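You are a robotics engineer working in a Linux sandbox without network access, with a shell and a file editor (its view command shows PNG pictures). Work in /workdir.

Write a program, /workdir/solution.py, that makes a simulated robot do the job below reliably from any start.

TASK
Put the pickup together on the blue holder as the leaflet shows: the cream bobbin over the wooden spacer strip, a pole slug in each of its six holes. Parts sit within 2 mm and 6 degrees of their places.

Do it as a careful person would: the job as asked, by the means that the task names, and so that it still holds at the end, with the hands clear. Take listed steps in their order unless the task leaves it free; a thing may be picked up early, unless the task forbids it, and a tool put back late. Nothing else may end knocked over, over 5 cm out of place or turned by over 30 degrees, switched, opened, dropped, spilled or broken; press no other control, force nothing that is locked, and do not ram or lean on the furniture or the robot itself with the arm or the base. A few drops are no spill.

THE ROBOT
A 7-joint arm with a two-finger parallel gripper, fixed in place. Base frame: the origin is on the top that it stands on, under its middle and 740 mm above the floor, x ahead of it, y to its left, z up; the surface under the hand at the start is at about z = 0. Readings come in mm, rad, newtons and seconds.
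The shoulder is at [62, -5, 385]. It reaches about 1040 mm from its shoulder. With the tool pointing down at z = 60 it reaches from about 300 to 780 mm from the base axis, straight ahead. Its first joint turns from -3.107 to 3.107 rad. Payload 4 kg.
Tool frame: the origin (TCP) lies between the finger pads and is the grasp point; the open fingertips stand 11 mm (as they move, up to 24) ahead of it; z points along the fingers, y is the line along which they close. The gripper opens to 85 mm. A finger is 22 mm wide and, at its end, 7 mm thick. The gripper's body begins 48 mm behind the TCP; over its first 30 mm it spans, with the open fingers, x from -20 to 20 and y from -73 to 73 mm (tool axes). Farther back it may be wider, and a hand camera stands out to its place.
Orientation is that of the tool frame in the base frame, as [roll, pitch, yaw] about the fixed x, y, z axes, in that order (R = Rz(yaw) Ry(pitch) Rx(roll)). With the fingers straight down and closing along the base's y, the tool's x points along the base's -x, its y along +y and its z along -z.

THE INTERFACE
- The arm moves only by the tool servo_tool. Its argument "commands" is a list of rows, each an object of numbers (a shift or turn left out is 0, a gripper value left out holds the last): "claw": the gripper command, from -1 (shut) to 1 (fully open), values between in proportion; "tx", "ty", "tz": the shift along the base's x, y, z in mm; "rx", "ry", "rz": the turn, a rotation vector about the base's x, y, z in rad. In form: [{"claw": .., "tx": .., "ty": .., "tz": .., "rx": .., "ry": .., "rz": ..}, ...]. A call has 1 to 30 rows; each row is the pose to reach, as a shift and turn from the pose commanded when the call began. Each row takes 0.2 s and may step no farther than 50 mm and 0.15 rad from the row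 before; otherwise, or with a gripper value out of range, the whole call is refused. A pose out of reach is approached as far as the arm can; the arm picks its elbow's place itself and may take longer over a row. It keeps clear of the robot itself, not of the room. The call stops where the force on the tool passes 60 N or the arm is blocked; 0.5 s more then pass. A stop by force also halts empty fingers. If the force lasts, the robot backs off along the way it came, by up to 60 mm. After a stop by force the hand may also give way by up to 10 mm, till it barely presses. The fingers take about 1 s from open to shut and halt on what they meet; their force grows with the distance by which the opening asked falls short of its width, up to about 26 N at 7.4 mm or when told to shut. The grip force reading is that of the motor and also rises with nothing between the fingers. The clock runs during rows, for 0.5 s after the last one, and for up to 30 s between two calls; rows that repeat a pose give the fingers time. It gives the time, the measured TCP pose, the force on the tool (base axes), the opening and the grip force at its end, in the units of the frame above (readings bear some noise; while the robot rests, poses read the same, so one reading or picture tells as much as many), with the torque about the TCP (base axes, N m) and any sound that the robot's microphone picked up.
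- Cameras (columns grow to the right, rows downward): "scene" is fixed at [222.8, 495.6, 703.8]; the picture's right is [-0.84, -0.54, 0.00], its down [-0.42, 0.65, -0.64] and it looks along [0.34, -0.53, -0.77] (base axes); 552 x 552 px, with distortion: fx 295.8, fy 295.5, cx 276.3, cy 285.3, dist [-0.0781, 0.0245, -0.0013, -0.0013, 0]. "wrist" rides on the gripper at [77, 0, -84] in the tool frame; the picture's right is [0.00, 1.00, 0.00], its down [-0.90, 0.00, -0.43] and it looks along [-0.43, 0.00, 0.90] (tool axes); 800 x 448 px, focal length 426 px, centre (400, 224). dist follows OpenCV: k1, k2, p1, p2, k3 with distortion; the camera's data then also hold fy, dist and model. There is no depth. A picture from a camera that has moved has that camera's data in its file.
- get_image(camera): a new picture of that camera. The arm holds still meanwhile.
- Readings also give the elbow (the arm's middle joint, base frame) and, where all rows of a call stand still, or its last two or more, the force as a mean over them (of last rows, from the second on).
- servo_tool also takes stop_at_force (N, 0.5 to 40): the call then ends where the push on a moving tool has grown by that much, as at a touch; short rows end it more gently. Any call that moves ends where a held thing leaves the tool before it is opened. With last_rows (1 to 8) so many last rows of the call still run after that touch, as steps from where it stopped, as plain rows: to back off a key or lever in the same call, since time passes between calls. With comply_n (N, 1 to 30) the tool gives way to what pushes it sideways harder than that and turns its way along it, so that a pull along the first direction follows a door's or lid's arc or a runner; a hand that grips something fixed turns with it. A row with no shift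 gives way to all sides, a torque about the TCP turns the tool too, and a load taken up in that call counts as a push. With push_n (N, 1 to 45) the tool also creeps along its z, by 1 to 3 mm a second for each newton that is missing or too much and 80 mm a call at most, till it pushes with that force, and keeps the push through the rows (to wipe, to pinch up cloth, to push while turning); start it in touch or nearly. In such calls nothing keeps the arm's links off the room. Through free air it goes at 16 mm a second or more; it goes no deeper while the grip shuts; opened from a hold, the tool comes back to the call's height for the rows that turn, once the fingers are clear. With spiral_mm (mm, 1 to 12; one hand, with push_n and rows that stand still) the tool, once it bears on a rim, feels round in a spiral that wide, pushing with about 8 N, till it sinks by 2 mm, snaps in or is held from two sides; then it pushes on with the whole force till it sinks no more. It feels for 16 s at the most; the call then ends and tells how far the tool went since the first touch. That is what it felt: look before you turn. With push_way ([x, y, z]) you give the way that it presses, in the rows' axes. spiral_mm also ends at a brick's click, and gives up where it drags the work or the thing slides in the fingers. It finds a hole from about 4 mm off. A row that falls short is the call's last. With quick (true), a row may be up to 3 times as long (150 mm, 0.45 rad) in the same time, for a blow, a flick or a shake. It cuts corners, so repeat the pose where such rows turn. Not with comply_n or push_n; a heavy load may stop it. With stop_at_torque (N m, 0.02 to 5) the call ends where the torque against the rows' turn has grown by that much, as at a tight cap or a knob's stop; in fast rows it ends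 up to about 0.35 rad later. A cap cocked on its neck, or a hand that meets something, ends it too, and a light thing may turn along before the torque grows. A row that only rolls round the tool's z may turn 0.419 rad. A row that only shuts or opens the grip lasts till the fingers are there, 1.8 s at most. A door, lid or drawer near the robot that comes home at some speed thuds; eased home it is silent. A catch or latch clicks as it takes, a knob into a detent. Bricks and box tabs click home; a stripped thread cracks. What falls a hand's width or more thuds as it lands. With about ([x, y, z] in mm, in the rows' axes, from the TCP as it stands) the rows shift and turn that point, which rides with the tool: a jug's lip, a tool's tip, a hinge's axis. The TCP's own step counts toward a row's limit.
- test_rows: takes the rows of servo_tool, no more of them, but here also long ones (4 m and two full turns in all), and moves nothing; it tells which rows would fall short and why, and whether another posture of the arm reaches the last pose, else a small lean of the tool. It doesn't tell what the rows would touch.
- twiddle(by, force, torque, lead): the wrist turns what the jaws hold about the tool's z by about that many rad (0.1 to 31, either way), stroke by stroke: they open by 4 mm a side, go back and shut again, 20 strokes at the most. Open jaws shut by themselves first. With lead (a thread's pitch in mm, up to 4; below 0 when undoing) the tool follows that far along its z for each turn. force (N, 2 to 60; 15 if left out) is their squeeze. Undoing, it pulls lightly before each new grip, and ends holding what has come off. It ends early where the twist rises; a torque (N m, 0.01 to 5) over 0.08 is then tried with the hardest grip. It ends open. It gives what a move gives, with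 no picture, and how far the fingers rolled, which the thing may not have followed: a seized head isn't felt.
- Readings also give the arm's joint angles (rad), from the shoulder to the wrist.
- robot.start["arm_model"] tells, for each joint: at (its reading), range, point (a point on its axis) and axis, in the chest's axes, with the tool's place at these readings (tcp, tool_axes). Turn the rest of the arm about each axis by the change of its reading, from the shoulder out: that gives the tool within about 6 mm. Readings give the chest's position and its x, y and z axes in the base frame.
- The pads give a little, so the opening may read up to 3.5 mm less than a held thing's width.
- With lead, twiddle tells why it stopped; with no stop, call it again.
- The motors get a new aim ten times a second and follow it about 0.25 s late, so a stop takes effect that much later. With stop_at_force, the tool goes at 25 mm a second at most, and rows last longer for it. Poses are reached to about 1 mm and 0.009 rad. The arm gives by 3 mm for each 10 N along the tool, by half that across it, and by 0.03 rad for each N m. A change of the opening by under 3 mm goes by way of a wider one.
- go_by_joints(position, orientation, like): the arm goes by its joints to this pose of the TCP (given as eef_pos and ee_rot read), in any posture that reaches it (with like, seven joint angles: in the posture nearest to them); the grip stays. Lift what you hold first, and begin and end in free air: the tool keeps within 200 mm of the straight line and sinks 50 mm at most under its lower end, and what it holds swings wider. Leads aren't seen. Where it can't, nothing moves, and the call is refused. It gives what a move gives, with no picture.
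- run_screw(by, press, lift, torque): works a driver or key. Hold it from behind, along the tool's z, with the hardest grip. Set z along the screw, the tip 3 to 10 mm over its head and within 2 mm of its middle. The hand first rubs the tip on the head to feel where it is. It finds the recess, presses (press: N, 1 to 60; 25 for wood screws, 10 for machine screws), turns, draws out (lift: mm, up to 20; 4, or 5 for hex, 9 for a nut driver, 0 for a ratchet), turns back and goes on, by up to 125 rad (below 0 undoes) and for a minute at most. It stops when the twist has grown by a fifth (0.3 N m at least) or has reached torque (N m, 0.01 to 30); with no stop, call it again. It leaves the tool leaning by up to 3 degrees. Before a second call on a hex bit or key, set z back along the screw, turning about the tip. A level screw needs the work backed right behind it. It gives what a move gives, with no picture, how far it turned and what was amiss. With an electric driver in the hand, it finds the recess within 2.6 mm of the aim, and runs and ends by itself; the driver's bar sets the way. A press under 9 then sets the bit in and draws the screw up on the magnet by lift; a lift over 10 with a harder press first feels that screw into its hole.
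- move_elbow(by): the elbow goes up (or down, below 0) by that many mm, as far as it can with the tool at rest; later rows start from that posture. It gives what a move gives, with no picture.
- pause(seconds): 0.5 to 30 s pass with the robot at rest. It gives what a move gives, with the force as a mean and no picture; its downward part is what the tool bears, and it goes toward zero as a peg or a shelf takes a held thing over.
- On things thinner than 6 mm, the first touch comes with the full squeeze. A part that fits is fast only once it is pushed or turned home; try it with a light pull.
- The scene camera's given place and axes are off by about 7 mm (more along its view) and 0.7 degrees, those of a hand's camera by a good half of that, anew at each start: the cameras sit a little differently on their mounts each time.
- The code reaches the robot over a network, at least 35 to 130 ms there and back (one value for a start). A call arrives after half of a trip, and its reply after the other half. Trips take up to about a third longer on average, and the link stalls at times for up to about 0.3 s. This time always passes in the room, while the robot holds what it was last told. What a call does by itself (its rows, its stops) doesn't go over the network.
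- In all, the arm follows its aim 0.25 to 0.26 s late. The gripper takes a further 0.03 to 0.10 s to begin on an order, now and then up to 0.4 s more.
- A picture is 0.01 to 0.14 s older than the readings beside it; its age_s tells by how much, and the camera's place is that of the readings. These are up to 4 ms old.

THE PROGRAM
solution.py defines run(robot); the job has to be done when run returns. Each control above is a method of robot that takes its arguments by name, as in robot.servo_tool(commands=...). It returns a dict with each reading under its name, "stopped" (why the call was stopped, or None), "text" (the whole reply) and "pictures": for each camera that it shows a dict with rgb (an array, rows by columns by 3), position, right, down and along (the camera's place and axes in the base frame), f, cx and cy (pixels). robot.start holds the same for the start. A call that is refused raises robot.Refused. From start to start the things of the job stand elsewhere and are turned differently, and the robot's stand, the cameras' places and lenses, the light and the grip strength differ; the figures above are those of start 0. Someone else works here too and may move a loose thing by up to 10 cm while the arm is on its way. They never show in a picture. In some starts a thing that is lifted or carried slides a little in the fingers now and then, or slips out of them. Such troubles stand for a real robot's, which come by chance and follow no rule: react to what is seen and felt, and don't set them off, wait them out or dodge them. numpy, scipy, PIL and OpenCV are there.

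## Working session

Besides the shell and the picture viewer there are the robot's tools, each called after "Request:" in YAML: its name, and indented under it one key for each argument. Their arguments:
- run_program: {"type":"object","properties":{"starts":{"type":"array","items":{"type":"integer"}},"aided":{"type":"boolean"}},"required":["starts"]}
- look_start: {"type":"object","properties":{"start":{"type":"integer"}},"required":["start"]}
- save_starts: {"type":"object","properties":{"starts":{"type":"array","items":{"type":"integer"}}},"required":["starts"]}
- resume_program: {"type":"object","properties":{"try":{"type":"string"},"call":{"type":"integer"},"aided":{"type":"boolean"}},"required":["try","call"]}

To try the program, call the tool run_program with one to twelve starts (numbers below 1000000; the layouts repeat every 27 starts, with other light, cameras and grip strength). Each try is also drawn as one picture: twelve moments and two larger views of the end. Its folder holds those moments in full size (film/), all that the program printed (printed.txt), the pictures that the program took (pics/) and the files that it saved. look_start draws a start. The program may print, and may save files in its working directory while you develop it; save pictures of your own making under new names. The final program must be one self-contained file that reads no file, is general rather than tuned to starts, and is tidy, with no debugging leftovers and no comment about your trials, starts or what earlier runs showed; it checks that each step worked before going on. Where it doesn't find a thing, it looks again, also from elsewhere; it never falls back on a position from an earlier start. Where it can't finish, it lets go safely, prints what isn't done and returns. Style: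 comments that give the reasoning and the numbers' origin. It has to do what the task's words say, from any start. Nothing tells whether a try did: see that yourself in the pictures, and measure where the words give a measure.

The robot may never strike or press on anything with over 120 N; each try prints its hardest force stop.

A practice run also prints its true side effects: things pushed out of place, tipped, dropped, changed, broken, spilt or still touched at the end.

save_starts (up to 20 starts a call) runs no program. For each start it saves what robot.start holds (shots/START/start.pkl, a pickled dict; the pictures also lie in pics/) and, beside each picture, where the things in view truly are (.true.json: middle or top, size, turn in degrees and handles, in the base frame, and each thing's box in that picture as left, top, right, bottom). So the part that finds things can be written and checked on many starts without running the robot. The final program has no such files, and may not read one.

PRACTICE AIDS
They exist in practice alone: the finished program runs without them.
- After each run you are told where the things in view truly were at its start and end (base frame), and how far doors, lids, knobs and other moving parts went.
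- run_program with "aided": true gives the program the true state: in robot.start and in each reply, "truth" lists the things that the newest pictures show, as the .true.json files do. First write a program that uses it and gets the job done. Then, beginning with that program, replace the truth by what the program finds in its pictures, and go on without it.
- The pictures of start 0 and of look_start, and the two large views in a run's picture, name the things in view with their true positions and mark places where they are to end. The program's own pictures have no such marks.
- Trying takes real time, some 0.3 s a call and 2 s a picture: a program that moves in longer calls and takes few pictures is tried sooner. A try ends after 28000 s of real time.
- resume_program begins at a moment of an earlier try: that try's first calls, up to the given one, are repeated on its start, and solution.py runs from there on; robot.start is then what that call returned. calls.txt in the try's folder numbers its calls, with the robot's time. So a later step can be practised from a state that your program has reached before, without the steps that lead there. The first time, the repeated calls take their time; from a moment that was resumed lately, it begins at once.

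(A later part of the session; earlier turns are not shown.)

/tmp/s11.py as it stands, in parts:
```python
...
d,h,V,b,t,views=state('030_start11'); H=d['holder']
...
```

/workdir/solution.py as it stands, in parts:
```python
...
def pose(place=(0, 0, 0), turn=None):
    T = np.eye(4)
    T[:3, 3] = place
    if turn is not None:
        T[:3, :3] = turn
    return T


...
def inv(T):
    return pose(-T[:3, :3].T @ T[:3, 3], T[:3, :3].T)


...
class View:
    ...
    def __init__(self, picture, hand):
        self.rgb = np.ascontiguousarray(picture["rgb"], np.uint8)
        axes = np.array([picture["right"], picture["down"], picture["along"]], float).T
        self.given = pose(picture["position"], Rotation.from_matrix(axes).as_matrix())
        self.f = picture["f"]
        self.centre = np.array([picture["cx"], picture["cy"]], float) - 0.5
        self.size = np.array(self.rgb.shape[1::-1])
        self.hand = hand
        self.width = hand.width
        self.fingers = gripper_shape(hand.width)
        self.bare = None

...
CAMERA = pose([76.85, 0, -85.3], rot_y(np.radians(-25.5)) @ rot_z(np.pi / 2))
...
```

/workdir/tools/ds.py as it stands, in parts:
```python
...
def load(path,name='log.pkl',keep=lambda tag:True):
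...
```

View /workdir/pics/hid.png

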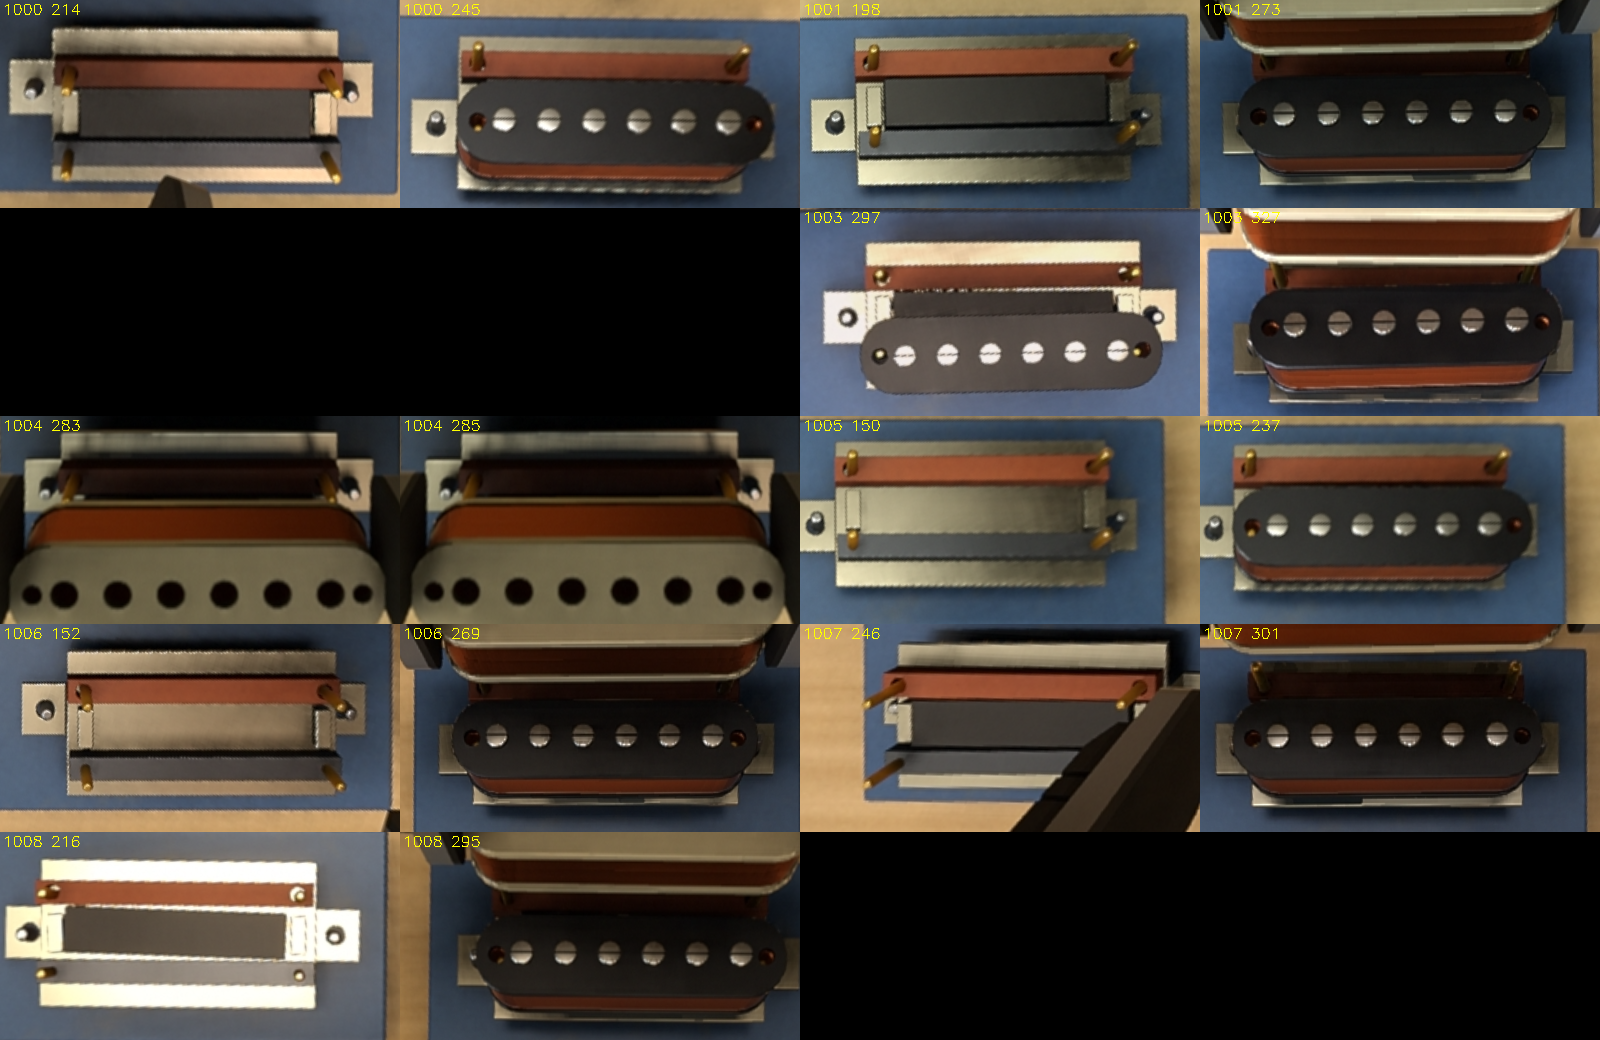

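```bash
cd /workdir; cat > tools/hidden.py <<'EOF'
# hidden.py RUN -> pics/hid.png: spacer and magnet before they are covered, seen from above
import sys,glob,json,cv2,numpy as np
sys.path.insert(0,'/workdir')
from solution import CAMERA,inv,pose
HOLD=[((611.9,-52.8),135),((470,395.1),180),((520,395),180),((470.2,88.6),135)]
def cam(f):
    j=json.load(open(f[:-4]+'.json')); return np.array(j['position']),np.array([j['right'],j['down'],j['along']]),j['f']
def rect(f,h,z,s=3):
    p,R,fo=cam(f); a=np.radians(h[1])
    y,x=np.mgrid[-26*s:26*s,-50*s:50*s]/s; y=-y
    P=np.dstack([h[0][0]+x*np.cos(a)-y*np.sin(a),h[0][1]+x*np.sin(a)+y*np.cos(a),0*x+z])
    L=(P-p)@R.T
    u,v=400+fo*L[...,0]/L[...,2],224+fo*L[...,1]/L[...,2]
    return cv2.remap(cv2.imread(f),u.astype('f4'),v.astype('f4'),cv2.INTER_LINEAR)
tiles=[]
for d in sorted(sum((glob.glob(f'/workdir/runs/{r}_*') for r in sys.argv[1:]),[])):
    fs=sorted(glob.glob(d+'/pics/*_wrist.png'),key=lambda f:int(f.split('/')[-1].split('_')[0]))
    T=[pose(cam(f)[0],cam(f)[1].T)@inv(CAMERA) for f in fs]
    tip=np.array([t[:3,3]+24.2*t[:3,2] for t in T])
    k=np.flatnonzero(abs(tip[:,2]-24.7)<2)[0]; h=min(HOLD,key=lambda h:np.linalg.norm(tip[k,:2]-h[0]))
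    c=[i for i in range(k+2,len(fs)-1) if abs(tip[i,2]-38.8)<2.5 and np.linalg.norm(tip[i,:2]-h[0])<14 and tip[i-1,2]>60 and tip[i+1,2]>45 and np.linalg.norm(tip[i-1]-tip[i])>35]
    i=c[-1]-2 if c else 0
    im=rect(fs[i],h,38.7); im=np.uint8(255*(im/255)**0.75); cv2.putText(im,d[-4:]+' '+fs[i].split('/')[-1][:3]+(f' z{tip[c[-1],2]:.1f}' if c else ''),(2,12),0,0.45,(0,255,255),1); tiles.append(im)
tiles+=[0*tiles[0]]*(-len(tiles)%3)
cv2.imwrite('/workdir/pics/hid.png',np.vstack([np.hstack(tiles[i:i+3]) for i in range(0,len(tiles),3)]))
EOF
timeout 500 python3 tools/hidden.py 035
```

```text
(no output)
```

View /workdir/pics/hid.png

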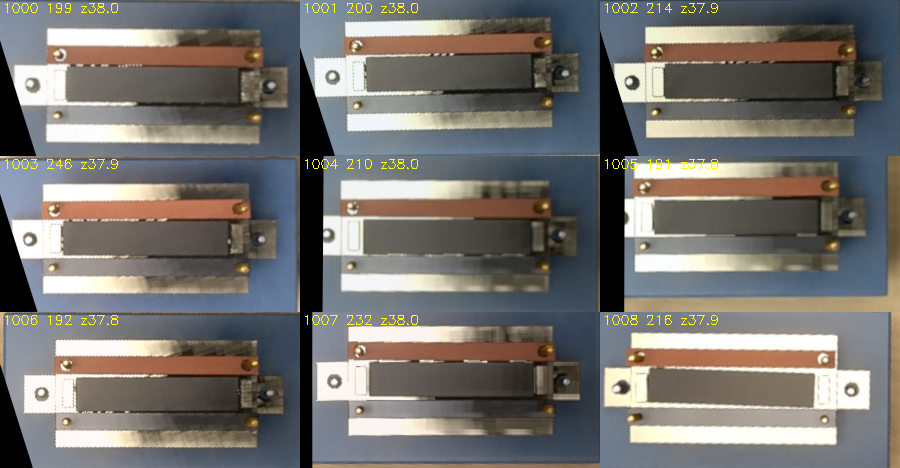

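Request:
run_program:
  starts: [1009,1010,1011,1012,1013,1014,1015,1016,1017]

```text
start 1009: the program ran to its end; ended at 521 s after 514 calls; force stops 0; side effects: none; picture: runs/036_start1009/film.png
truly, at the start (base frame, mm): pickup baseplate middle [654.0, 455.0, 20.0], turned 158.0 degrees; bar magnet middle [396.0, 363.0, 11.0], turned 4.0 degrees; spacer strip middle [660.0, 331.0, 19.0], turned -180.0 degrees; black bobbin middle [450.0, 479.0, 15.0], turned -72.0 degrees; cream bobbin middle [254.0, 432.0, 6.0], turned -84.0 degrees; pole slug middle [663.0, 253.0, 7.0], turned 41.0 degrees; pole slug middle [643.0, 403.0, 16.0], turned -48.0 degrees; pole slug middle [638.0, 312.0, 16.0], turned -109.0 degrees; pole slug middle [425.0, 337.0, 16.0], turned 68.0 degrees; thumbwheel middle [560.0, 60.0, 25.0], turned 180.0 degrees; thumbwheel middle [560.0, 20.0, 25.0], turned 180.0 degrees; pick tin middle [455.0, 96.0, 9.0], turned 178.0 degrees; switch tip middle [560.0, -20.0, 23.0], turned 180.0 degrees; thumbwheel block middle [560.0, 20.0, 15.0], turned 180.0 degrees; string box middle [455.0, 172.0, 9.0], turned -177.0 degrees; dome knob middle [633.0, 90.0, 9.0], turned -180.0 degrees
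truly, at the end (base frame, mm): pickup baseplate middle [520.0, 395.0, 36.0], turned -180.0 degrees; black bobbin middle [520.0, 405.0, 45.0], turned -180.0 degrees; cream bobbin middle [521.0, 384.0, 44.0], turned 0.0 degrees; pole slug middle [526.0, 385.0, 45.0], turned 23.0 degrees; pole slug middle [536.0, 385.0, 45.0], turned -45.0 degrees; pole slug middle [516.0, 385.0, 45.0], turned -77.0 degrees; pole slug middle [546.0, 385.0, 45.0], turned 33.0 degrees; pole slug middle [496.0, 385.0, 45.0], turned -168.0 degrees; pole slug middle [505.0, 385.0, 45.0], turned 16.0 degrees; pickup holder middle [520.0, 395.0, 20.0], turned -180.0 degrees; pickup parts board middle [520.0, 395.0, 9.0], turned -180.0 degrees; knob box middle [455.0, 250.0, 11.0], turned 176.0 degrees; string box middle [455.0, 172.0, 9.0], turned -177.0 degrees; green mailer left inner wall middle [346.0, 175.0, 2.0], turned to -0.0 degrees (shut 90.0, open 0.0); green mailer left front ear middle [267.0, 256.0, 2.0], turned to -0.0 degrees (shut 90.0, open 0.0); green mailer left wall top middle [313.0, 175.0, 2.0], turned to -0.0 degrees (shut 90.0, open 0.0)
truly, parts that move: green mailer left front ear turns from 90 (shut) to 0 (open) degrees: -0 at the start, -0 to -0 on the way, -0 at the end; green mailer left inner wall turns from 90 (shut) to 0 (open) degrees: -0 at the start, -0 to -0 on the way, -0 at the end; green mailer left wall top turns from 90 (shut) to 0 (open) degrees: -0 at the start, -0 to -0 on the way, -0 at the end; green mailer left outer wall turns from 90 (shut) to 0 (open) degrees: -0 at the start, -0 to -0 on the way, -0 at the end; green mailer left back ear turns from 90 (shut) to 0 (open) degrees: 0 at the start, 0 to 0 on the way, 0 at the end; green mailer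 front wall turns from 90 (shut) to 0 (open) degrees: 0 at the start, 0 to 0 on the way, 0 at the end; green mailer back wall turns from 90 (shut) to 0 (open) degrees: -0 at the start, -0 to -0 on the way, -0 at the end; green mailer right front ear turns from 90 (shut) to 0 (open) degrees: -0 at the start, -0 to -0 on the way, -0 at the end
The pickup is put together.

start 1010: the program ran to its end; ended at 795 s after 636 calls; force stops 0; side effects: none; picture: runs/036_start1010/film.png
truly, at the start (base frame, mm): pickup baseplate middle [617.0, 403.0, 20.0], turned -89.0 degrees; bar magnet middle [306.0, 267.0, 2.0], turned 96.0 degrees; spacer strip middle [610.0, 331.0, 19.0], turned 180.0 degrees; black bobbin middle [188.0, 456.0, 6.0], turned -140.0 degrees; cream bobbin middle [477.0, 467.0, 15.0], turned 36.0 degrees; pole slug middle [603.0, 256.0, 7.0], turned 124.0 degrees; pole slug middle [470.0, 247.0, 7.0], turned 42.0 degrees; pole slug middle [503.0, 313.0, 16.0], turned 66.0 degrees; tailpiece middle [520.0, 190.0, 7.0], turned 177.0 degrees; thumbwheel middle [510.0, 60.0, 25.0], turned 180.0 degrees; saddle bridge middle [583.0, 190.0, 7.0], turned -177.0 degrees; string box middle [405.0, 172.0, 9.0], turned -177.0 degrees; knob box middle [405.0, 250.0, 11.0], turned 176.0 degrees; dome knob middle [583.0, 90.0, 9.0], turned -180.0 degrees; pick tin middle [405.0, 96.0, 9.0], turned 178.0 degrees; thumbwheel middle [510.0, 20.0, 25.0], turned 180.0 degrees
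truly, at the end (base frame, mm): pickup baseplate middle [470.0, 396.0, 36.0], turned 180.0 degrees; black bobbin middle [471.0, 405.0, 45.0], turned -180.0 degrees; cream bobbin middle [470.0, 386.0, 44.0], turned 0.0 degrees; pole slug middle [485.0, 386.0, 45.0], turned 106.0 degrees; pole slug middle [455.0, 386.0, 45.0], turned 12.0 degrees; pole slug middle [445.0, 385.0, 45.0], turned -74.0 degrees; pole slug middle [475.0, 386.0, 45.0], turned 56.0 degrees; pole slug middle [495.0, 386.0, 45.0], turned 24.0 degrees; pole slug middle [465.0, 386.0, 45.0], turned 23.0 degrees; knob box middle [405.0, 250.0, 11.0], turned 176.0 degrees; pickup holder middle [470.0, 395.0, 20.0], turned -180.0 degrees; pickup parts board middle [470.0, 395.0, 9.0], turned -180.0 degrees; string box middle [405.0, 172.0, 9.0], turned -177.0 degrees; tailpiece middle [520.0, 190.0, 7.0], turned 177.0 degrees; green mailer left inner wall middle [296.0, 175.0, 2.0], turned to -0.0 degrees (shut 90.0, open 0.0); pick tin middle [405.0, 96.0, 9.0], turned 178.0 degrees
truly, parts that move: green mailer left front ear turns from 90 (shut) to 0 (open) degrees: -0 at the start, -0 to -0 on the way, -0 at the end; green mailer left inner wall turns from 90 (shut) to 0 (open) degrees: -0 at the start, -0 to -0 on the way, -0 at the end; green mailer left wall top turns from 90 (shut) to 0 (open) degrees: -0 at the start, -0 to -0 on the way, -0 at the end; green mailer left outer wall turns from 90 (shut) to 0 (open) degrees: -0 at the start, -0 to -0 on the way, -0 at the end; green mailer left back ear turns from 90 (shut) to 0 (open) degrees: 0 at the start, 0 to 0 on the way, 0 at the end; green mailer front wall turns from 90 (shut) to 0 (open) degrees: 0 at the start, 0 to 0 on the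 way, 0 at the end; green mailer back wall turns from 90 (shut) to 0 (open) degrees: -0 at the start, -0 to -0 on the way, -0 at the end; green mailer right front ear turns from 90 (shut) to 0 (open) degrees: -0 at the start, -0 to -0 on the way, -0 at the end
pole slug: stopped in row 14: the held thing left the tool; the commanded pose is now the measured one
pole slug: stopped in row 3: the held thing left the tool; the commanded pose is now the measured one
pole slug: stopped in row 3: the held thing left the tool; the commanded pose is now the measured one
The pickup is put together.

start 1011: the program ran to its end; ended at 914 s after 685 calls; force stops 0; side effects: none; picture: runs/036_start1011/film.png
truly, at the start (base frame, mm): pickup baseplate middle [583.0, 477.0, 16.0], turned -69.0 degrees; bar magnet middle [311.0, 262.0, 2.0], turned 55.0 degrees; spacer strip middle [610.0, 331.0, 19.0], turned 180.0 degrees; black bobbin middle [180.0, 350.0, 6.0], turned 180.0 degrees; cream bobbin middle [470.0, 331.0, 15.0], turned 180.0 degrees; pole slug middle [701.0, 508.0, 7.0], turned 162.0 degrees; pole slug middle [352.0, 479.0, 16.0], turned 91.0 degrees; pole slug middle [452.0, 500.0, 2.0], turned 12.0 degrees; pole slug middle [314.0, 345.0, 16.0], turned 82.0 degrees; pole slug middle [460.0, 295.0, 7.0], turned -11.0 degrees; pole slug middle [420.0, 509.0, 7.0], turned 162.0 degrees; knob box middle [405.0, 250.0, 11.0], turned 176.0 degrees; string box middle [405.0, 172.0, 9.0], turned -177.0 degrees; tailpiece middle [520.0, 190.0, 7.0], turned 177.0 degrees; pick tin middle [405.0, 96.0, 9.0], turned 178.0 degrees; green mailer left inner wall middle [296.0, 175.0, 2.0], turned to -0.0 degrees (shut 90.0, open 0.0)
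truly, at the end (base frame, mm): pickup baseplate middle [470.0, 396.0, 36.0], turned -180.0 degrees; black bobbin middle [471.0, 406.0, 45.0], turned -180.0 degrees; cream bobbin middle [471.0, 386.0, 44.0], turned 179.0 degrees; pole slug middle [486.0, 386.0, 45.0], turned -165.0 degrees; pole slug middle [476.0, 385.0, 45.0], turned 41.0 degrees; pole slug middle [445.0, 386.0, 45.0], turned 7.0 degrees; pole slug middle [496.0, 386.0, 45.0], turned 14.0 degrees; pole slug middle [466.0, 386.0, 45.0], turned -109.0 degrees; pole slug middle [456.0, 386.0, 45.0], turned 82.0 degrees; knob box middle [405.0, 250.0, 11.0], turned 176.0 degrees; pickup holder middle [470.0, 395.0, 20.0], turned 180.0 degrees; pickup parts board middle [470.0, 395.0, 9.0], turned -180.0 degrees; string box middle [405.0, 172.0, 9.0], turned -177.0 degrees; tailpiece middle [520.0, 190.0, 7.0], turned 177.0 degrees; green mailer left inner wall middle [296.0, 175.0, 2.0], turned to -0.0 degrees (shut 90.0, open 0.0); green mailer left wall top middle [263.0, 175.0, 2.0], turned to -0.0 degrees (shut 90.0, open 0.0)
truly, parts that move: green mailer left inner wall turns from 90 (shut) to 0 (open) degrees: -0 at the start, -0 to -0 on the way, -0 at the end; green mailer left wall top turns from 90 (shut) to 0 (open) degrees: -0 at the start, -0 to -0 on the way, -0 at the end; green mailer left front ear turns from 90 (shut) to 0 (open) degrees: -0 at the start, -0 to -0 on the way, -0 at the end; green mailer left outer wall turns from 90 (shut) to 0 (open) degrees: -0 at the start, -0 to -0 on the way, -0 at the end; green mailer left back ear turns from 90 (shut) to 0 (open) degrees: 0 at the start, 0 to 0 on the way, 0 at the end; green mailer front wall turns from 90 (shut) to 0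 (open) degrees: 0 at the start, 0 to 0 on the way, 0 at the end; green mailer back wall turns from 90 (shut) to 0 (open) degrees: -0 at the start, -0 to -0 on the way, -0 at the end; green mailer right front ear turns from 90 (shut) to 0 (open) degrees: -0 at the start, -0 to -0 on the way, -0 at the end
pole slug: the fingers didn't get it
pole slug: there is no free way
pole slug: there is no free way
pole slug: there is no free way
The pickup is put together.

start 1012: the program ran to its end; ended at 631 s after 546 calls; force stops 0; side effects: none; picture: runs/036_start1012/film.png
truly, at the start (base frame, mm): pickup baseplate middle [609.0, 480.0, 16.0], turned 72.0 degrees; bar magnet middle [550.0, 233.0, 2.0], turned -102.0 degrees; spacer strip middle [610.0, 331.0, 19.0], turned 180.0 degrees; black bobbin middle [409.0, 488.0, 14.0], turned -106.0 degrees; cream bobbin middle [583.0, 401.0, 15.0], turned 4.0 degrees; pole slug middle [456.0, 473.0, 16.0], turned 75.0 degrees; pole slug middle [645.0, 280.0, 7.0], turned -120.0 degrees; tailpiece middle [520.0, 190.0, 7.0], turned 177.0 degrees; thumbwheel middle [510.0, 60.0, 25.0], turned 180.0 degrees; saddle bridge middle [583.0, 190.0, 7.0], turned -177.0 degrees; string box middle [405.0, 172.0, 9.0], turned -177.0 degrees; dome knob middle [583.0, 90.0, 9.0], turned -180.0 degrees; knob box middle [405.0, 250.0, 11.0], turned 176.0 degrees; thumbwheel middle [510.0, 20.0, 25.0], turned 180.0 degrees; pick tin middle [405.0, 96.0, 9.0], turned 178.0 degrees; thumbwheel block middle [510.0, 20.0, 15.0], turned -180.0 degrees
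truly, at the end (base frame, mm): pickup baseplate middle [471.0, 395.0, 36.0], turned -180.0 degrees; black bobbin middle [470.0, 405.0, 45.0], turned -179.0 degrees; cream bobbin middle [471.0, 385.0, 44.0], turned 1.0 degrees; pole slug middle [446.0, 385.0, 45.0], turned -129.0 degrees; pole slug middle [466.0, 386.0, 45.0], turned 101.0 degrees; pole slug middle [486.0, 386.0, 45.0], turned 31.0 degrees; pole slug middle [496.0, 386.0, 45.0], turned -134.0 degrees; pole slug middle [456.0, 386.0, 45.0], turned 169.0 degrees; pole slug middle [476.0, 386.0, 45.0], turned 76.0 degrees; knob box middle [405.0, 250.0, 11.0], turned 176.0 degrees; pickup holder middle [470.0, 395.0, 20.0], turned 180.0 degrees; pickup parts board middle [470.0, 395.0, 9.0], turned -180.0 degrees; string box middle [405.0, 172.0, 9.0], turned -177.0 degrees; tailpiece middle [520.0, 190.0, 7.0], turned 177.0 degrees; green mailer left inner wall middle [296.0, 175.0, 2.0], turned to -0.0 degrees (shut 90.0, open 0.0); pick tin middle [405.0, 96.0, 9.0], turned 178.0 degrees
truly, parts that move: green mailer left front ear turns from 90 (shut) to 0 (open) degrees: -0 at the start, -0 to -0 on the way, -0 at the end; green mailer left inner wall turns from 90 (shut) to 0 (open) degrees: -0 at the start, -0 to -0 on the way, -0 at the end; green mailer left wall top turns from 90 (shut) to 0 (open) degrees: -0 at the start, -0 to -0 on the way, -0 at the end; green mailer left outer wall turns from 90 (shut) to 0 (open) degrees: -0 at the start, -0 to -0 on the way, -0 at the end; green mailer left back ear turns from 90 (shut) to 0 (open) degrees: 0 at the start, 0 to 0 on the way, 0 at the end; green mailer front wall turns from 90 (shut) to 0 (open) degrees: 0 at the start, 0 to 0 on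 the way, 0 at the end; green mailer back wall turns from 90 (shut) to 0 (open) degrees: -0 at the start, -0 to -0 on the way, -0 at the end; green mailer right front ear turns from 90 (shut) to 0 (open) degrees: -0 at the start, -0 to -0 on the way, -0 at the end
magnet: stopped in row 7: the held thing left the tool; the commanded pose is now the measured one
The pickup is put together.

start 1013: the program ran to its end; ended at 540 s after 487 calls; force stops 0; side effects: none; picture: runs/036_start1013/film.png
truly, at the start (base frame, mm): pickup baseplate middle [736.0, -186.0, 17.0], turned -42.0 degrees; bar magnet middle [574.0, -211.0, 2.0], turned -84.0 degrees; spacer strip middle [665.0, -197.0, 19.0], turned 135.0 degrees; black bobbin middle [373.0, 125.0, 6.0], turned 129.0 degrees; cream bobbin middle [400.0, -39.0, 6.0], turned 119.0 degrees; pole slug middle [658.0, 13.0, 16.0], turned -5.0 degrees; pole slug middle [776.0, -58.0, 7.0], turned -103.0 degrees; knob box middle [463.0, -109.0, 11.0], turned 131.0 degrees; tailpiece middle [502.0, -233.0, 7.0], turned 132.0 degrees; pickup holder middle [612.0, -53.0, 20.0], turned 135.0 degrees; saddle bridge middle [547.0, -278.0, 7.0], turned 138.0 degrees; pickup parts board middle [612.0, -53.0, 9.0], turned 135.0 degrees; string box middle [408.0, -165.0, 9.0], turned 138.0 degrees; dome knob middle [476.0, -348.0, 9.0], turned 135.0 degrees; pick tin middle [354.0, -218.0, 9.0], turned 133.0 degrees; green mailer left inner wall middle [333.0, -85.0, 2.0], turned to -0.0 degrees (shut 90.0, open 0.0)
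truly, at the end (base frame, mm): pickup baseplate middle [611.0, -53.0, 36.0], turned 135.0 degrees; black bobbin middle [618.0, -46.0, 45.0], turned 136.0 degrees; cream bobbin middle [605.0, -60.0, 44.0], turned 134.0 degrees; pole slug middle [616.0, -71.0, 45.0], turned 154.0 degrees; pole slug middle [609.0, -63.0, 45.0], turned 59.0 degrees; pole slug middle [587.0, -43.0, 45.0], turned 65.0 degrees; pole slug middle [602.0, -56.0, 45.0], turned -70.0 degrees; pole slug middle [623.0, -78.0, 45.0], turned -128.0 degrees; pole slug middle [594.0, -50.0, 45.0], turned 148.0 degrees; pickup holder middle [612.0, -53.0, 20.0], turned 135.0 degrees; pickup parts board middle [612.0, -53.0, 9.0], turned 135.0 degrees; knob box middle [463.0, -109.0, 11.0], turned 131.0 degrees; string box middle [408.0, -165.0, 9.0], turned 138.0 degrees; tailpiece middle [502.0, -233.0, 7.0], turned 132.0 degrees; saddle bridge middle [547.0, -278.0, 7.0], turned 138.0 degrees; green mailer left inner wall middle [333.0, -85.0, 2.0], turned to -0.0 degrees (shut 90.0, open 0.0)
truly, parts that move: green mailer left inner wall turns from 90 (shut) to 0 (open) degrees: -0 at the start, -0 to -0 on the way, -0 at the end; green mailer left front ear turns from 90 (shut) to 0 (open) degrees: -0 at the start, -0 to -0 on the way, -0 at the end; green mailer left wall top turns from 90 (shut) to 0 (open) degrees: -0 at the start, -0 to -0 on the way, -0 at the end; green mailer left outer wall turns from 90 (shut) to 0 (open) degrees: -0 at the start, -0 to -0 on the way, -0 at the end; green mailer left back ear turns from 90 (shut) to 0 (open) degrees: 0 at the start, 0 to 0 on the way, 0 at the end; green mailer front wall turns from 90 (shut) to 0 (open) degrees: 0 at the start, 0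 to 0 on the way, 0 at the end; green mailer back wall turns from 90 (shut) to 0 (open) degrees: -0 at the start, -0 to -0 on the way, -0 at the end; green mailer right front ear turns from 90 (shut) to 0 (open) degrees: -0 at the start, -0 to -0 on the way, -0 at the end
The pickup is put together.

start 1014: the program ran to its end; ended at 1362 s after 998 calls; force stops 0; side effects: none; picture: runs/036_start1014/film.png
truly, at the start (base frame, mm): pickup baseplate middle [593.0, 418.0, 20.0], turned -126.0 degrees; bar magnet middle [519.0, 490.0, 6.0], turned -2.0 degrees; spacer strip middle [610.0, 331.0, 19.0], turned 180.0 degrees; black bobbin middle [309.0, 313.0, 15.0], turned -160.0 degrees; cream bobbin middle [506.0, 300.0, 14.0], turned -35.0 degrees; pole slug middle [628.0, 506.0, 7.0], turned -131.0 degrees; pole slug middle [568.0, 515.0, 7.0], turned 25.0 degrees; pickup holder middle [470.0, 395.0, 20.0], turned 180.0 degrees; knob box middle [405.0, 250.0, 11.0], turned 176.0 degrees; pickup parts board middle [470.0, 395.0, 9.0], turned 180.0 degrees; string box middle [405.0, 172.0, 9.0], turned -177.0 degrees; tailpiece middle [520.0, 190.0, 7.0], turned 177.0 degrees; green mailer left inner wall middle [296.0, 175.0, 2.0], turned to -0.0 degrees (shut 90.0, open 0.0); green mailer left front ear middle [217.0, 256.0, 2.0], turned to -0.0 degrees (shut 90.0, open 0.0); green mailer left wall top middle [263.0, 175.0, 2.0], turned to -0.0 degrees (shut 90.0, open 0.0); saddle bridge middle [583.0, 190.0, 7.0], turned -177.0 degrees
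truly, at the end (base frame, mm): pickup baseplate middle [468.0, 402.0, 38.0], turned 169.0 degrees; bar magnet middle [519.0, 490.0, 6.0], turned -2.0 degrees; spacer strip middle [467.0, 395.0, 44.0], turned 169.0 degrees; black bobbin middle [309.0, 313.0, 15.0], turned -160.0 degrees; cream bobbin middle [506.0, 300.0, 14.0], turned -35.0 degrees; pole slug middle [628.0, 506.0, 7.0], turned -131.0 degrees; pole slug middle [568.0, 515.0, 7.0], turned 25.0 degrees; pole slug middle [416.0, 292.0, 7.0], turned -163.0 degrees; pickup holder middle [470.0, 397.0, 20.0], turned -178.0 degrees; pickup parts board middle [470.0, 395.0, 9.0], turned 180.0 degrees; knob box middle [405.0, 250.0, 11.0], turned 176.0 degrees; tailpiece middle [520.0, 190.0, 7.0], turned 177.0 degrees; saddle bridge middle [583.0, 190.0, 7.0], turned -177.0 degrees; string box middle [405.0, 172.0, 9.0], turned -177.0 degrees; green mailer left front ear middle [217.0, 256.0, 2.0], turned to -0.0 degrees (shut 90.0, open 0.0); green mailer left inner wall middle [296.0, 175.0, 2.0], turned to -0.0 degrees (shut 90.0, open 0.0)
truly, parts that move: green mailer left inner wall turns from 90 (shut) to 0 (open) degrees: -0 at the start, -0 to -0 on the way, -0 at the end; green mailer left front ear turns from 90 (shut) to 0 (open) degrees: -0 at the start, -0 to -0 on the way, -0 at the end; green mailer left wall top turns from 90 (shut) to 0 (open) degrees: -0 at the start, -0 to -0 on the way, -0 at the end; green mailer left outer wall turns from 90 (shut) to 0 (open) degrees: -0 at the start, -0 to -0 on the way, -0 at the end; green mailer left back ear turns from 90 (shut) to 0 (open) degrees: 0 at the start, 0 to 0 on the way, 0 at the end; green mailer front wall turns from 90 (shut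) to 0 (open) degrees: 0 at the start, 0 to 0 on the way, 0 at the end; green mailer back wall turns from 90 (shut) to 0 (open) degrees: -0 at the start, -0 to -0 on the way, -0 at the end; green mailer right front ear turns from 90 (shut) to 0 (open) degrees: -0 at the start, -0 to -0 on the way, -0 at the end
magnet: it wasn't found
magnet: the fingers didn't get it
magnet: it wasn't found
magnet: the fingers didn't get it
magnet: the fingers didn't get it
magnet: the baseplate isn't seen where it was
magnet: the fingers met something beside it
magnet: the baseplate isn't seen where it was
magnet: the arm can't get there
magnet: the baseplate isn't seen where it was
magnet: the baseplate isn't seen where it was
magnet: the baseplate isn't seen where it was
magnet: the baseplate isn't seen where it was
magnet: the baseplate isn't seen where it was
magnet: the baseplate isn't seen where it was
magnet: the baseplate isn't seen where it was
magnet: the baseplate isn't seen where it was
magnet: the baseplate isn't seen where it was
magnet: the baseplate isn't seen where it was
magnet: the baseplate isn't seen where it was
magnet: the baseplate isn't seen where it was
magnet: the baseplate isn't seen where it was
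magnet: the baseplate isn't seen where it was
magnet: the baseplate isn't seen where it was
magnet: the baseplate isn't seen where it was
magnet: the baseplate isn't seen where it was
magnet: the baseplate isn't seen where it was
magnet: the baseplate isn't seen where it was
Stopped: the magnet couldn't be put in.
Not in place: magnet, black bobbin, cream bobbin, pole slug, pole slug, pole slug, pole slug, pole slug, pole slug.

start 1015: the program ran to its end; ended at 622 s after 563 calls; force stops 0; side effects: none; picture: runs/036_start1015/film.png
truly, at the start (base frame, mm): pickup baseplate middle [565.0, 498.0, 11.0], turned -180.0 degrees; bar magnet middle [512.0, 248.0, 2.0], turned -75.0 degrees; spacer strip middle [660.0, 331.0, 19.0], turned -180.0 degrees; black bobbin middle [658.0, 442.0, 15.0], turned 168.0 degrees; cream bobbin middle [358.0, 491.0, 13.0], turned -162.0 degrees; pole slug middle [614.0, 307.0, 16.0], turned -5.0 degrees; pole slug middle [566.0, 265.0, 7.0], turned 41.0 degrees; pole slug middle [675.0, 489.0, 7.0], turned -148.0 degrees; pole slug middle [665.0, 519.0, 7.0], turned -124.0 degrees; pole slug middle [415.0, 381.0, 16.0], turned 44.0 degrees; knob box middle [455.0, 250.0, 11.0], turned 176.0 degrees; green mailer left front ear middle [267.0, 256.0, 2.0], turned to -0.0 degrees (shut 90.0, open 0.0); pickup holder middle [520.0, 395.0, 20.0], turned -180.0 degrees; pickup parts board middle [520.0, 395.0, 9.0], turned -180.0 degrees; green mailer left inner wall middle [346.0, 175.0, 2.0], turned to -0.0 degrees (shut 90.0, open 0.0); green mailer left wall top middle [313.0, 175.0, 2.0], turned to -0.0 degrees (shut 90.0, open 0.0)
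truly, at the end (base frame, mm): pickup baseplate middle [520.0, 395.0, 36.0], turned 180.0 degrees; black bobbin middle [520.0, 404.0, 45.0], turned 180.0 degrees; cream bobbin middle [520.0, 385.0, 45.0], turned 180.0 degrees; pole slug middle [525.0, 385.0, 45.0], turned -34.0 degrees; pole slug middle [535.0, 385.0, 45.0], turned 80.0 degrees; pole slug middle [506.0, 386.0, 45.0], turned 33.0 degrees; pole slug middle [516.0, 386.0, 45.0], turned -40.0 degrees; pole slug middle [495.0, 385.0, 45.0], turned -156.0 degrees; pole slug middle [545.0, 385.0, 45.0], turned -39.0 degrees; pickup holder middle [520.0, 395.0, 20.0], turned -180.0 degrees; pickup parts board middle [520.0, 395.0, 9.0], turned 180.0 degrees; knob box middle [455.0, 250.0, 11.0], turned 176.0 degrees; string box middle [455.0, 172.0, 9.0], turned -177.0 degrees; tailpiece middle [570.0, 190.0, 7.0], turned 177.0 degrees; green mailer left inner wall middle [346.0, 175.0, 2.0], turned to -0.0 degrees (shut 90.0, open 0.0); green mailer left front ear middle [267.0, 256.0, 2.0], turned to -0.0 degrees (shut 90.0, open 0.0)
truly, parts that move: green mailer left front ear turns from 90 (shut) to 0 (open) degrees: -0 at the start, -0 to -0 on the way, -0 at the end; green mailer left inner wall turns from 90 (shut) to 0 (open) degrees: -0 at the start, -0 to -0 on the way, -0 at the end; green mailer left wall top turns from 90 (shut) to 0 (open) degrees: -0 at the start, -0 to -0 on the way, -0 at the end; green mailer left outer wall turns from 90 (shut) to 0 (open) degrees: -0 at the start, -0 to -0 on the way, -0 at the end; green mailer left back ear turns from 90 (shut) to 0 (open) degrees: 0 at the start, 0 to 0 on the way, 0 at the end; green mailer front wall turns from 90 (shut) to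 0 (open) degrees: 0 at the start, 0 to 0 on the way, 0 at the end; green mailer back wall turns from 90 (shut) to 0 (open) degrees: -0 at the start, -0 to -0 on the way, -0 at the end; green mailer right front ear turns from 90 (shut) to 0 (open) degrees: -0 at the start, -0 to -0 on the way, -0 at the end
The pickup is put together.

start 1016: the program ran to its end; ended at 576 s after 534 calls; force stops 0; side effects: none; picture: runs/036_start1016/film.png
truly, at the start (base frame, mm): pickup baseplate middle [618.0, -202.0, 11.0], turned 131.0 degrees; bar magnet middle [745.0, -52.0, 10.0], turned -171.0 degrees; black bobbin middle [530.0, -86.0, 15.0], turned 142.0 degrees; cream bobbin middle [395.0, 38.0, 11.0], turned 48.0 degrees; pole slug middle [560.0, 143.0, 7.0], turned 102.0 degrees; green mailer front wall middle [252.0, 111.0, 2.0], turned to 0.0 degrees (shut 90.0, open 0.0); green mailer right front ear middle [168.0, 193.0, 2.0], turned to -0.0 degrees (shut 90.0, open 0.0); green mailer left front ear middle [334.0, 27.0, 2.0], turned to -0.0 degrees (shut 90.0, open 0.0); green mailer middle [194.0, 53.0, 2.0], turned 135.0 degrees; green mailer right outer wall middle [103.0, 144.0, 2.0], turned to -0.0 degrees (shut 90.0, open 0.0); green mailer right wall top middle [79.0, 168.0, 2.0], turned to -0.0 degrees (shut 90.0, open 0.0); green mailer left outer wall middle [286.0, -38.0, 2.0], turned to -0.0 degrees (shut 90.0, open 0.0)
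truly, at the end (base frame, mm): pickup baseplate middle [612.0, -53.0, 36.0], turned 135.0 degrees; black bobbin middle [619.0, -46.0, 45.0], turned 135.0 degrees; cream bobbin middle [604.0, -61.0, 44.0], turned -45.0 degrees; pole slug middle [615.0, -71.0, 45.0], turned 130.0 degrees; pole slug middle [608.0, -64.0, 45.0], turned -29.0 degrees; pole slug middle [587.0, -43.0, 45.0], turned -113.0 degrees; pole slug middle [601.0, -57.0, 45.0], turned 70.0 degrees; pole slug middle [623.0, -78.0, 45.0], turned 0.0 degrees; pole slug middle [594.0, -50.0, 45.0], turned 170.0 degrees; pickup holder middle [612.0, -53.0, 20.0], turned 135.0 degrees; pickup parts board middle [612.0, -53.0, 9.0], turned 135.0 degrees; knob box middle [463.0, -110.0, 11.0], turned 131.0 degrees; string box middle [408.0, -165.0, 9.0], turned 138.0 degrees; tailpiece middle [502.0, -233.0, 7.0], turned 132.0 degrees; saddle bridge middle [547.0, -278.0, 7.0], turned 138.0 degrees; green mailer left inner wall middle [333.0, -85.0, 2.0], turned to -0.0 degrees (shut 90.0, open 0.0)
truly, parts that move: green mailer front wall turns from 90 (shut) to 0 (open) degrees: 0 at the start, 0 to 0 on the way, 0 at the end; green mailer right front ear turns from 90 (shut) to 0 (open) degrees: -0 at the start, -0 to -0 on the way, -0 at the end; green mailer left front ear turns from 90 (shut) to 0 (open) degrees: -0 at the start, -0 to -0 on the way, -0 at the end; green mailer right outer wall turns from 90 (shut) to 0 (open) degrees: -0 at the start, -0 to -0 on the way, -0 at the end; green mailer right wall top turns from 90 (shut) to 0 (open) degrees: -0 at the start, -0 to -0 on the way, -0 at the end; green mailer left outer wall turns from 90 (shut) to 0 (open) degrees: -0 at the start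, -0 to -0 on the way, -0 at the end; green mailer left inner wall turns from 90 (shut) to 0 (open) degrees: -0 at the start, -0 to -0 on the way, -0 at the end; green mailer left wall top turns from 90 (shut) to 0 (open) degrees: -0 at the start, -0 to -0 on the way, -0 at the end
The pickup is put together.

start 1017: the program ran to its end; ended at 613 s after 614 calls; force stops 0; side effects: none; picture: runs/036_start1017/film.png
truly, at the start (base frame, mm): pickup baseplate middle [706.0, -32.0, 20.0], turned -32.0 degrees; bar magnet middle [627.0, 53.0, 11.0], turned 49.0 degrees; spacer strip middle [665.0, -197.0, 19.0], turned 135.0 degrees; black bobbin middle [407.0, 158.0, 6.0], turned 175.0 degrees; cream bobbin middle [581.0, -162.0, 13.0], turned -98.0 degrees; pole slug middle [515.0, -17.0, 16.0], turned 104.0 degrees; pole slug middle [423.0, -55.0, 7.0], turned 49.0 degrees; pole slug middle [564.0, 113.0, 16.0], turned -46.0 degrees; pole slug middle [431.0, 76.0, 2.0], turned 43.0 degrees; pole slug middle [521.0, 7.0, 16.0], turned -73.0 degrees; thumbwheel middle [403.0, -318.0, 25.0], turned 135.0 degrees; thumbwheel middle [375.0, -346.0, 25.0], turned 135.0 degrees; pick tin middle [354.0, -218.0, 9.0], turned 133.0 degrees; switch tip middle [347.0, -375.0, 23.0], turned 135.0 degrees; thumbwheel block middle [375.0, -346.0, 15.0], turned 135.0 degrees; string box middle [408.0, -165.0, 9.0], turned 138.0 degrees
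truly, at the end (base frame, mm): pickup baseplate middle [612.0, -54.0, 36.0], turned 135.0 degrees; black bobbin middle [619.0, -46.0, 45.0], turned 135.0 degrees; cream bobbin middle [605.0, -61.0, 45.0], turned -46.0 degrees; pole slug middle [609.0, -65.0, 45.0], turned 61.0 degrees; pole slug middle [602.0, -57.0, 45.0], turned 38.0 degrees; pole slug middle [616.0, -72.0, 45.0], turned -110.0 degrees; pole slug middle [588.0, -43.0, 45.0], turned 26.0 degrees; pole slug middle [595.0, -50.0, 45.0], turned -7.0 degrees; pole slug middle [623.0, -78.0, 45.0], turned -120.0 degrees; knob box middle [463.0, -109.0, 11.0], turned 131.0 degrees; pickup holder middle [612.0, -53.0, 20.0], turned 135.0 degrees; pickup parts board middle [612.0, -53.0, 9.0], turned 135.0 degrees; string box middle [408.0, -165.0, 9.0], turned 138.0 degrees; tailpiece middle [502.0, -233.0, 7.0], turned 132.0 degrees; green mailer left inner wall middle [333.0, -85.0, 2.0], turned to -0.0 degrees (shut 90.0, open 0.0); saddle bridge middle [547.0, -278.0, 7.0], turned 138.0 degrees
truly, parts that move: green mailer left front ear turns from 90 (shut) to 0 (open) degrees: -0 at the start, -0 to -0 on the way, -0 at the end; green mailer left inner wall turns from 90 (shut) to 0 (open) degrees: -0 at the start, -0 to -0 on the way, -0 at the end; green mailer left wall top turns from 90 (shut) to 0 (open) degrees: -0 at the start, -0 to -0 on the way, -0 at the end; green mailer left outer wall turns from 90 (shut) to 0 (open) degrees: -0 at the start, -0 to -0 on the way, -0 at the end; green mailer left back ear turns from 90 (shut) to 0 (open) degrees: 0 at the start, 0 to 0 on the way, 0 at the end; green mailer front wall turns from 90 (shut) to 0 (open) degrees: 0 at the start, 0 to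 0 on the way, 0 at the end; green mailer back wall turns from 90 (shut) to 0 (open) degrees: -0 at the start, -0 to -0 on the way, -0 at the end; green mailer right front ear turns from 90 (shut) to 0 (open) degrees: -0 at the start, -0 to -0 on the way, -0 at the end
The pickup is put together.
```

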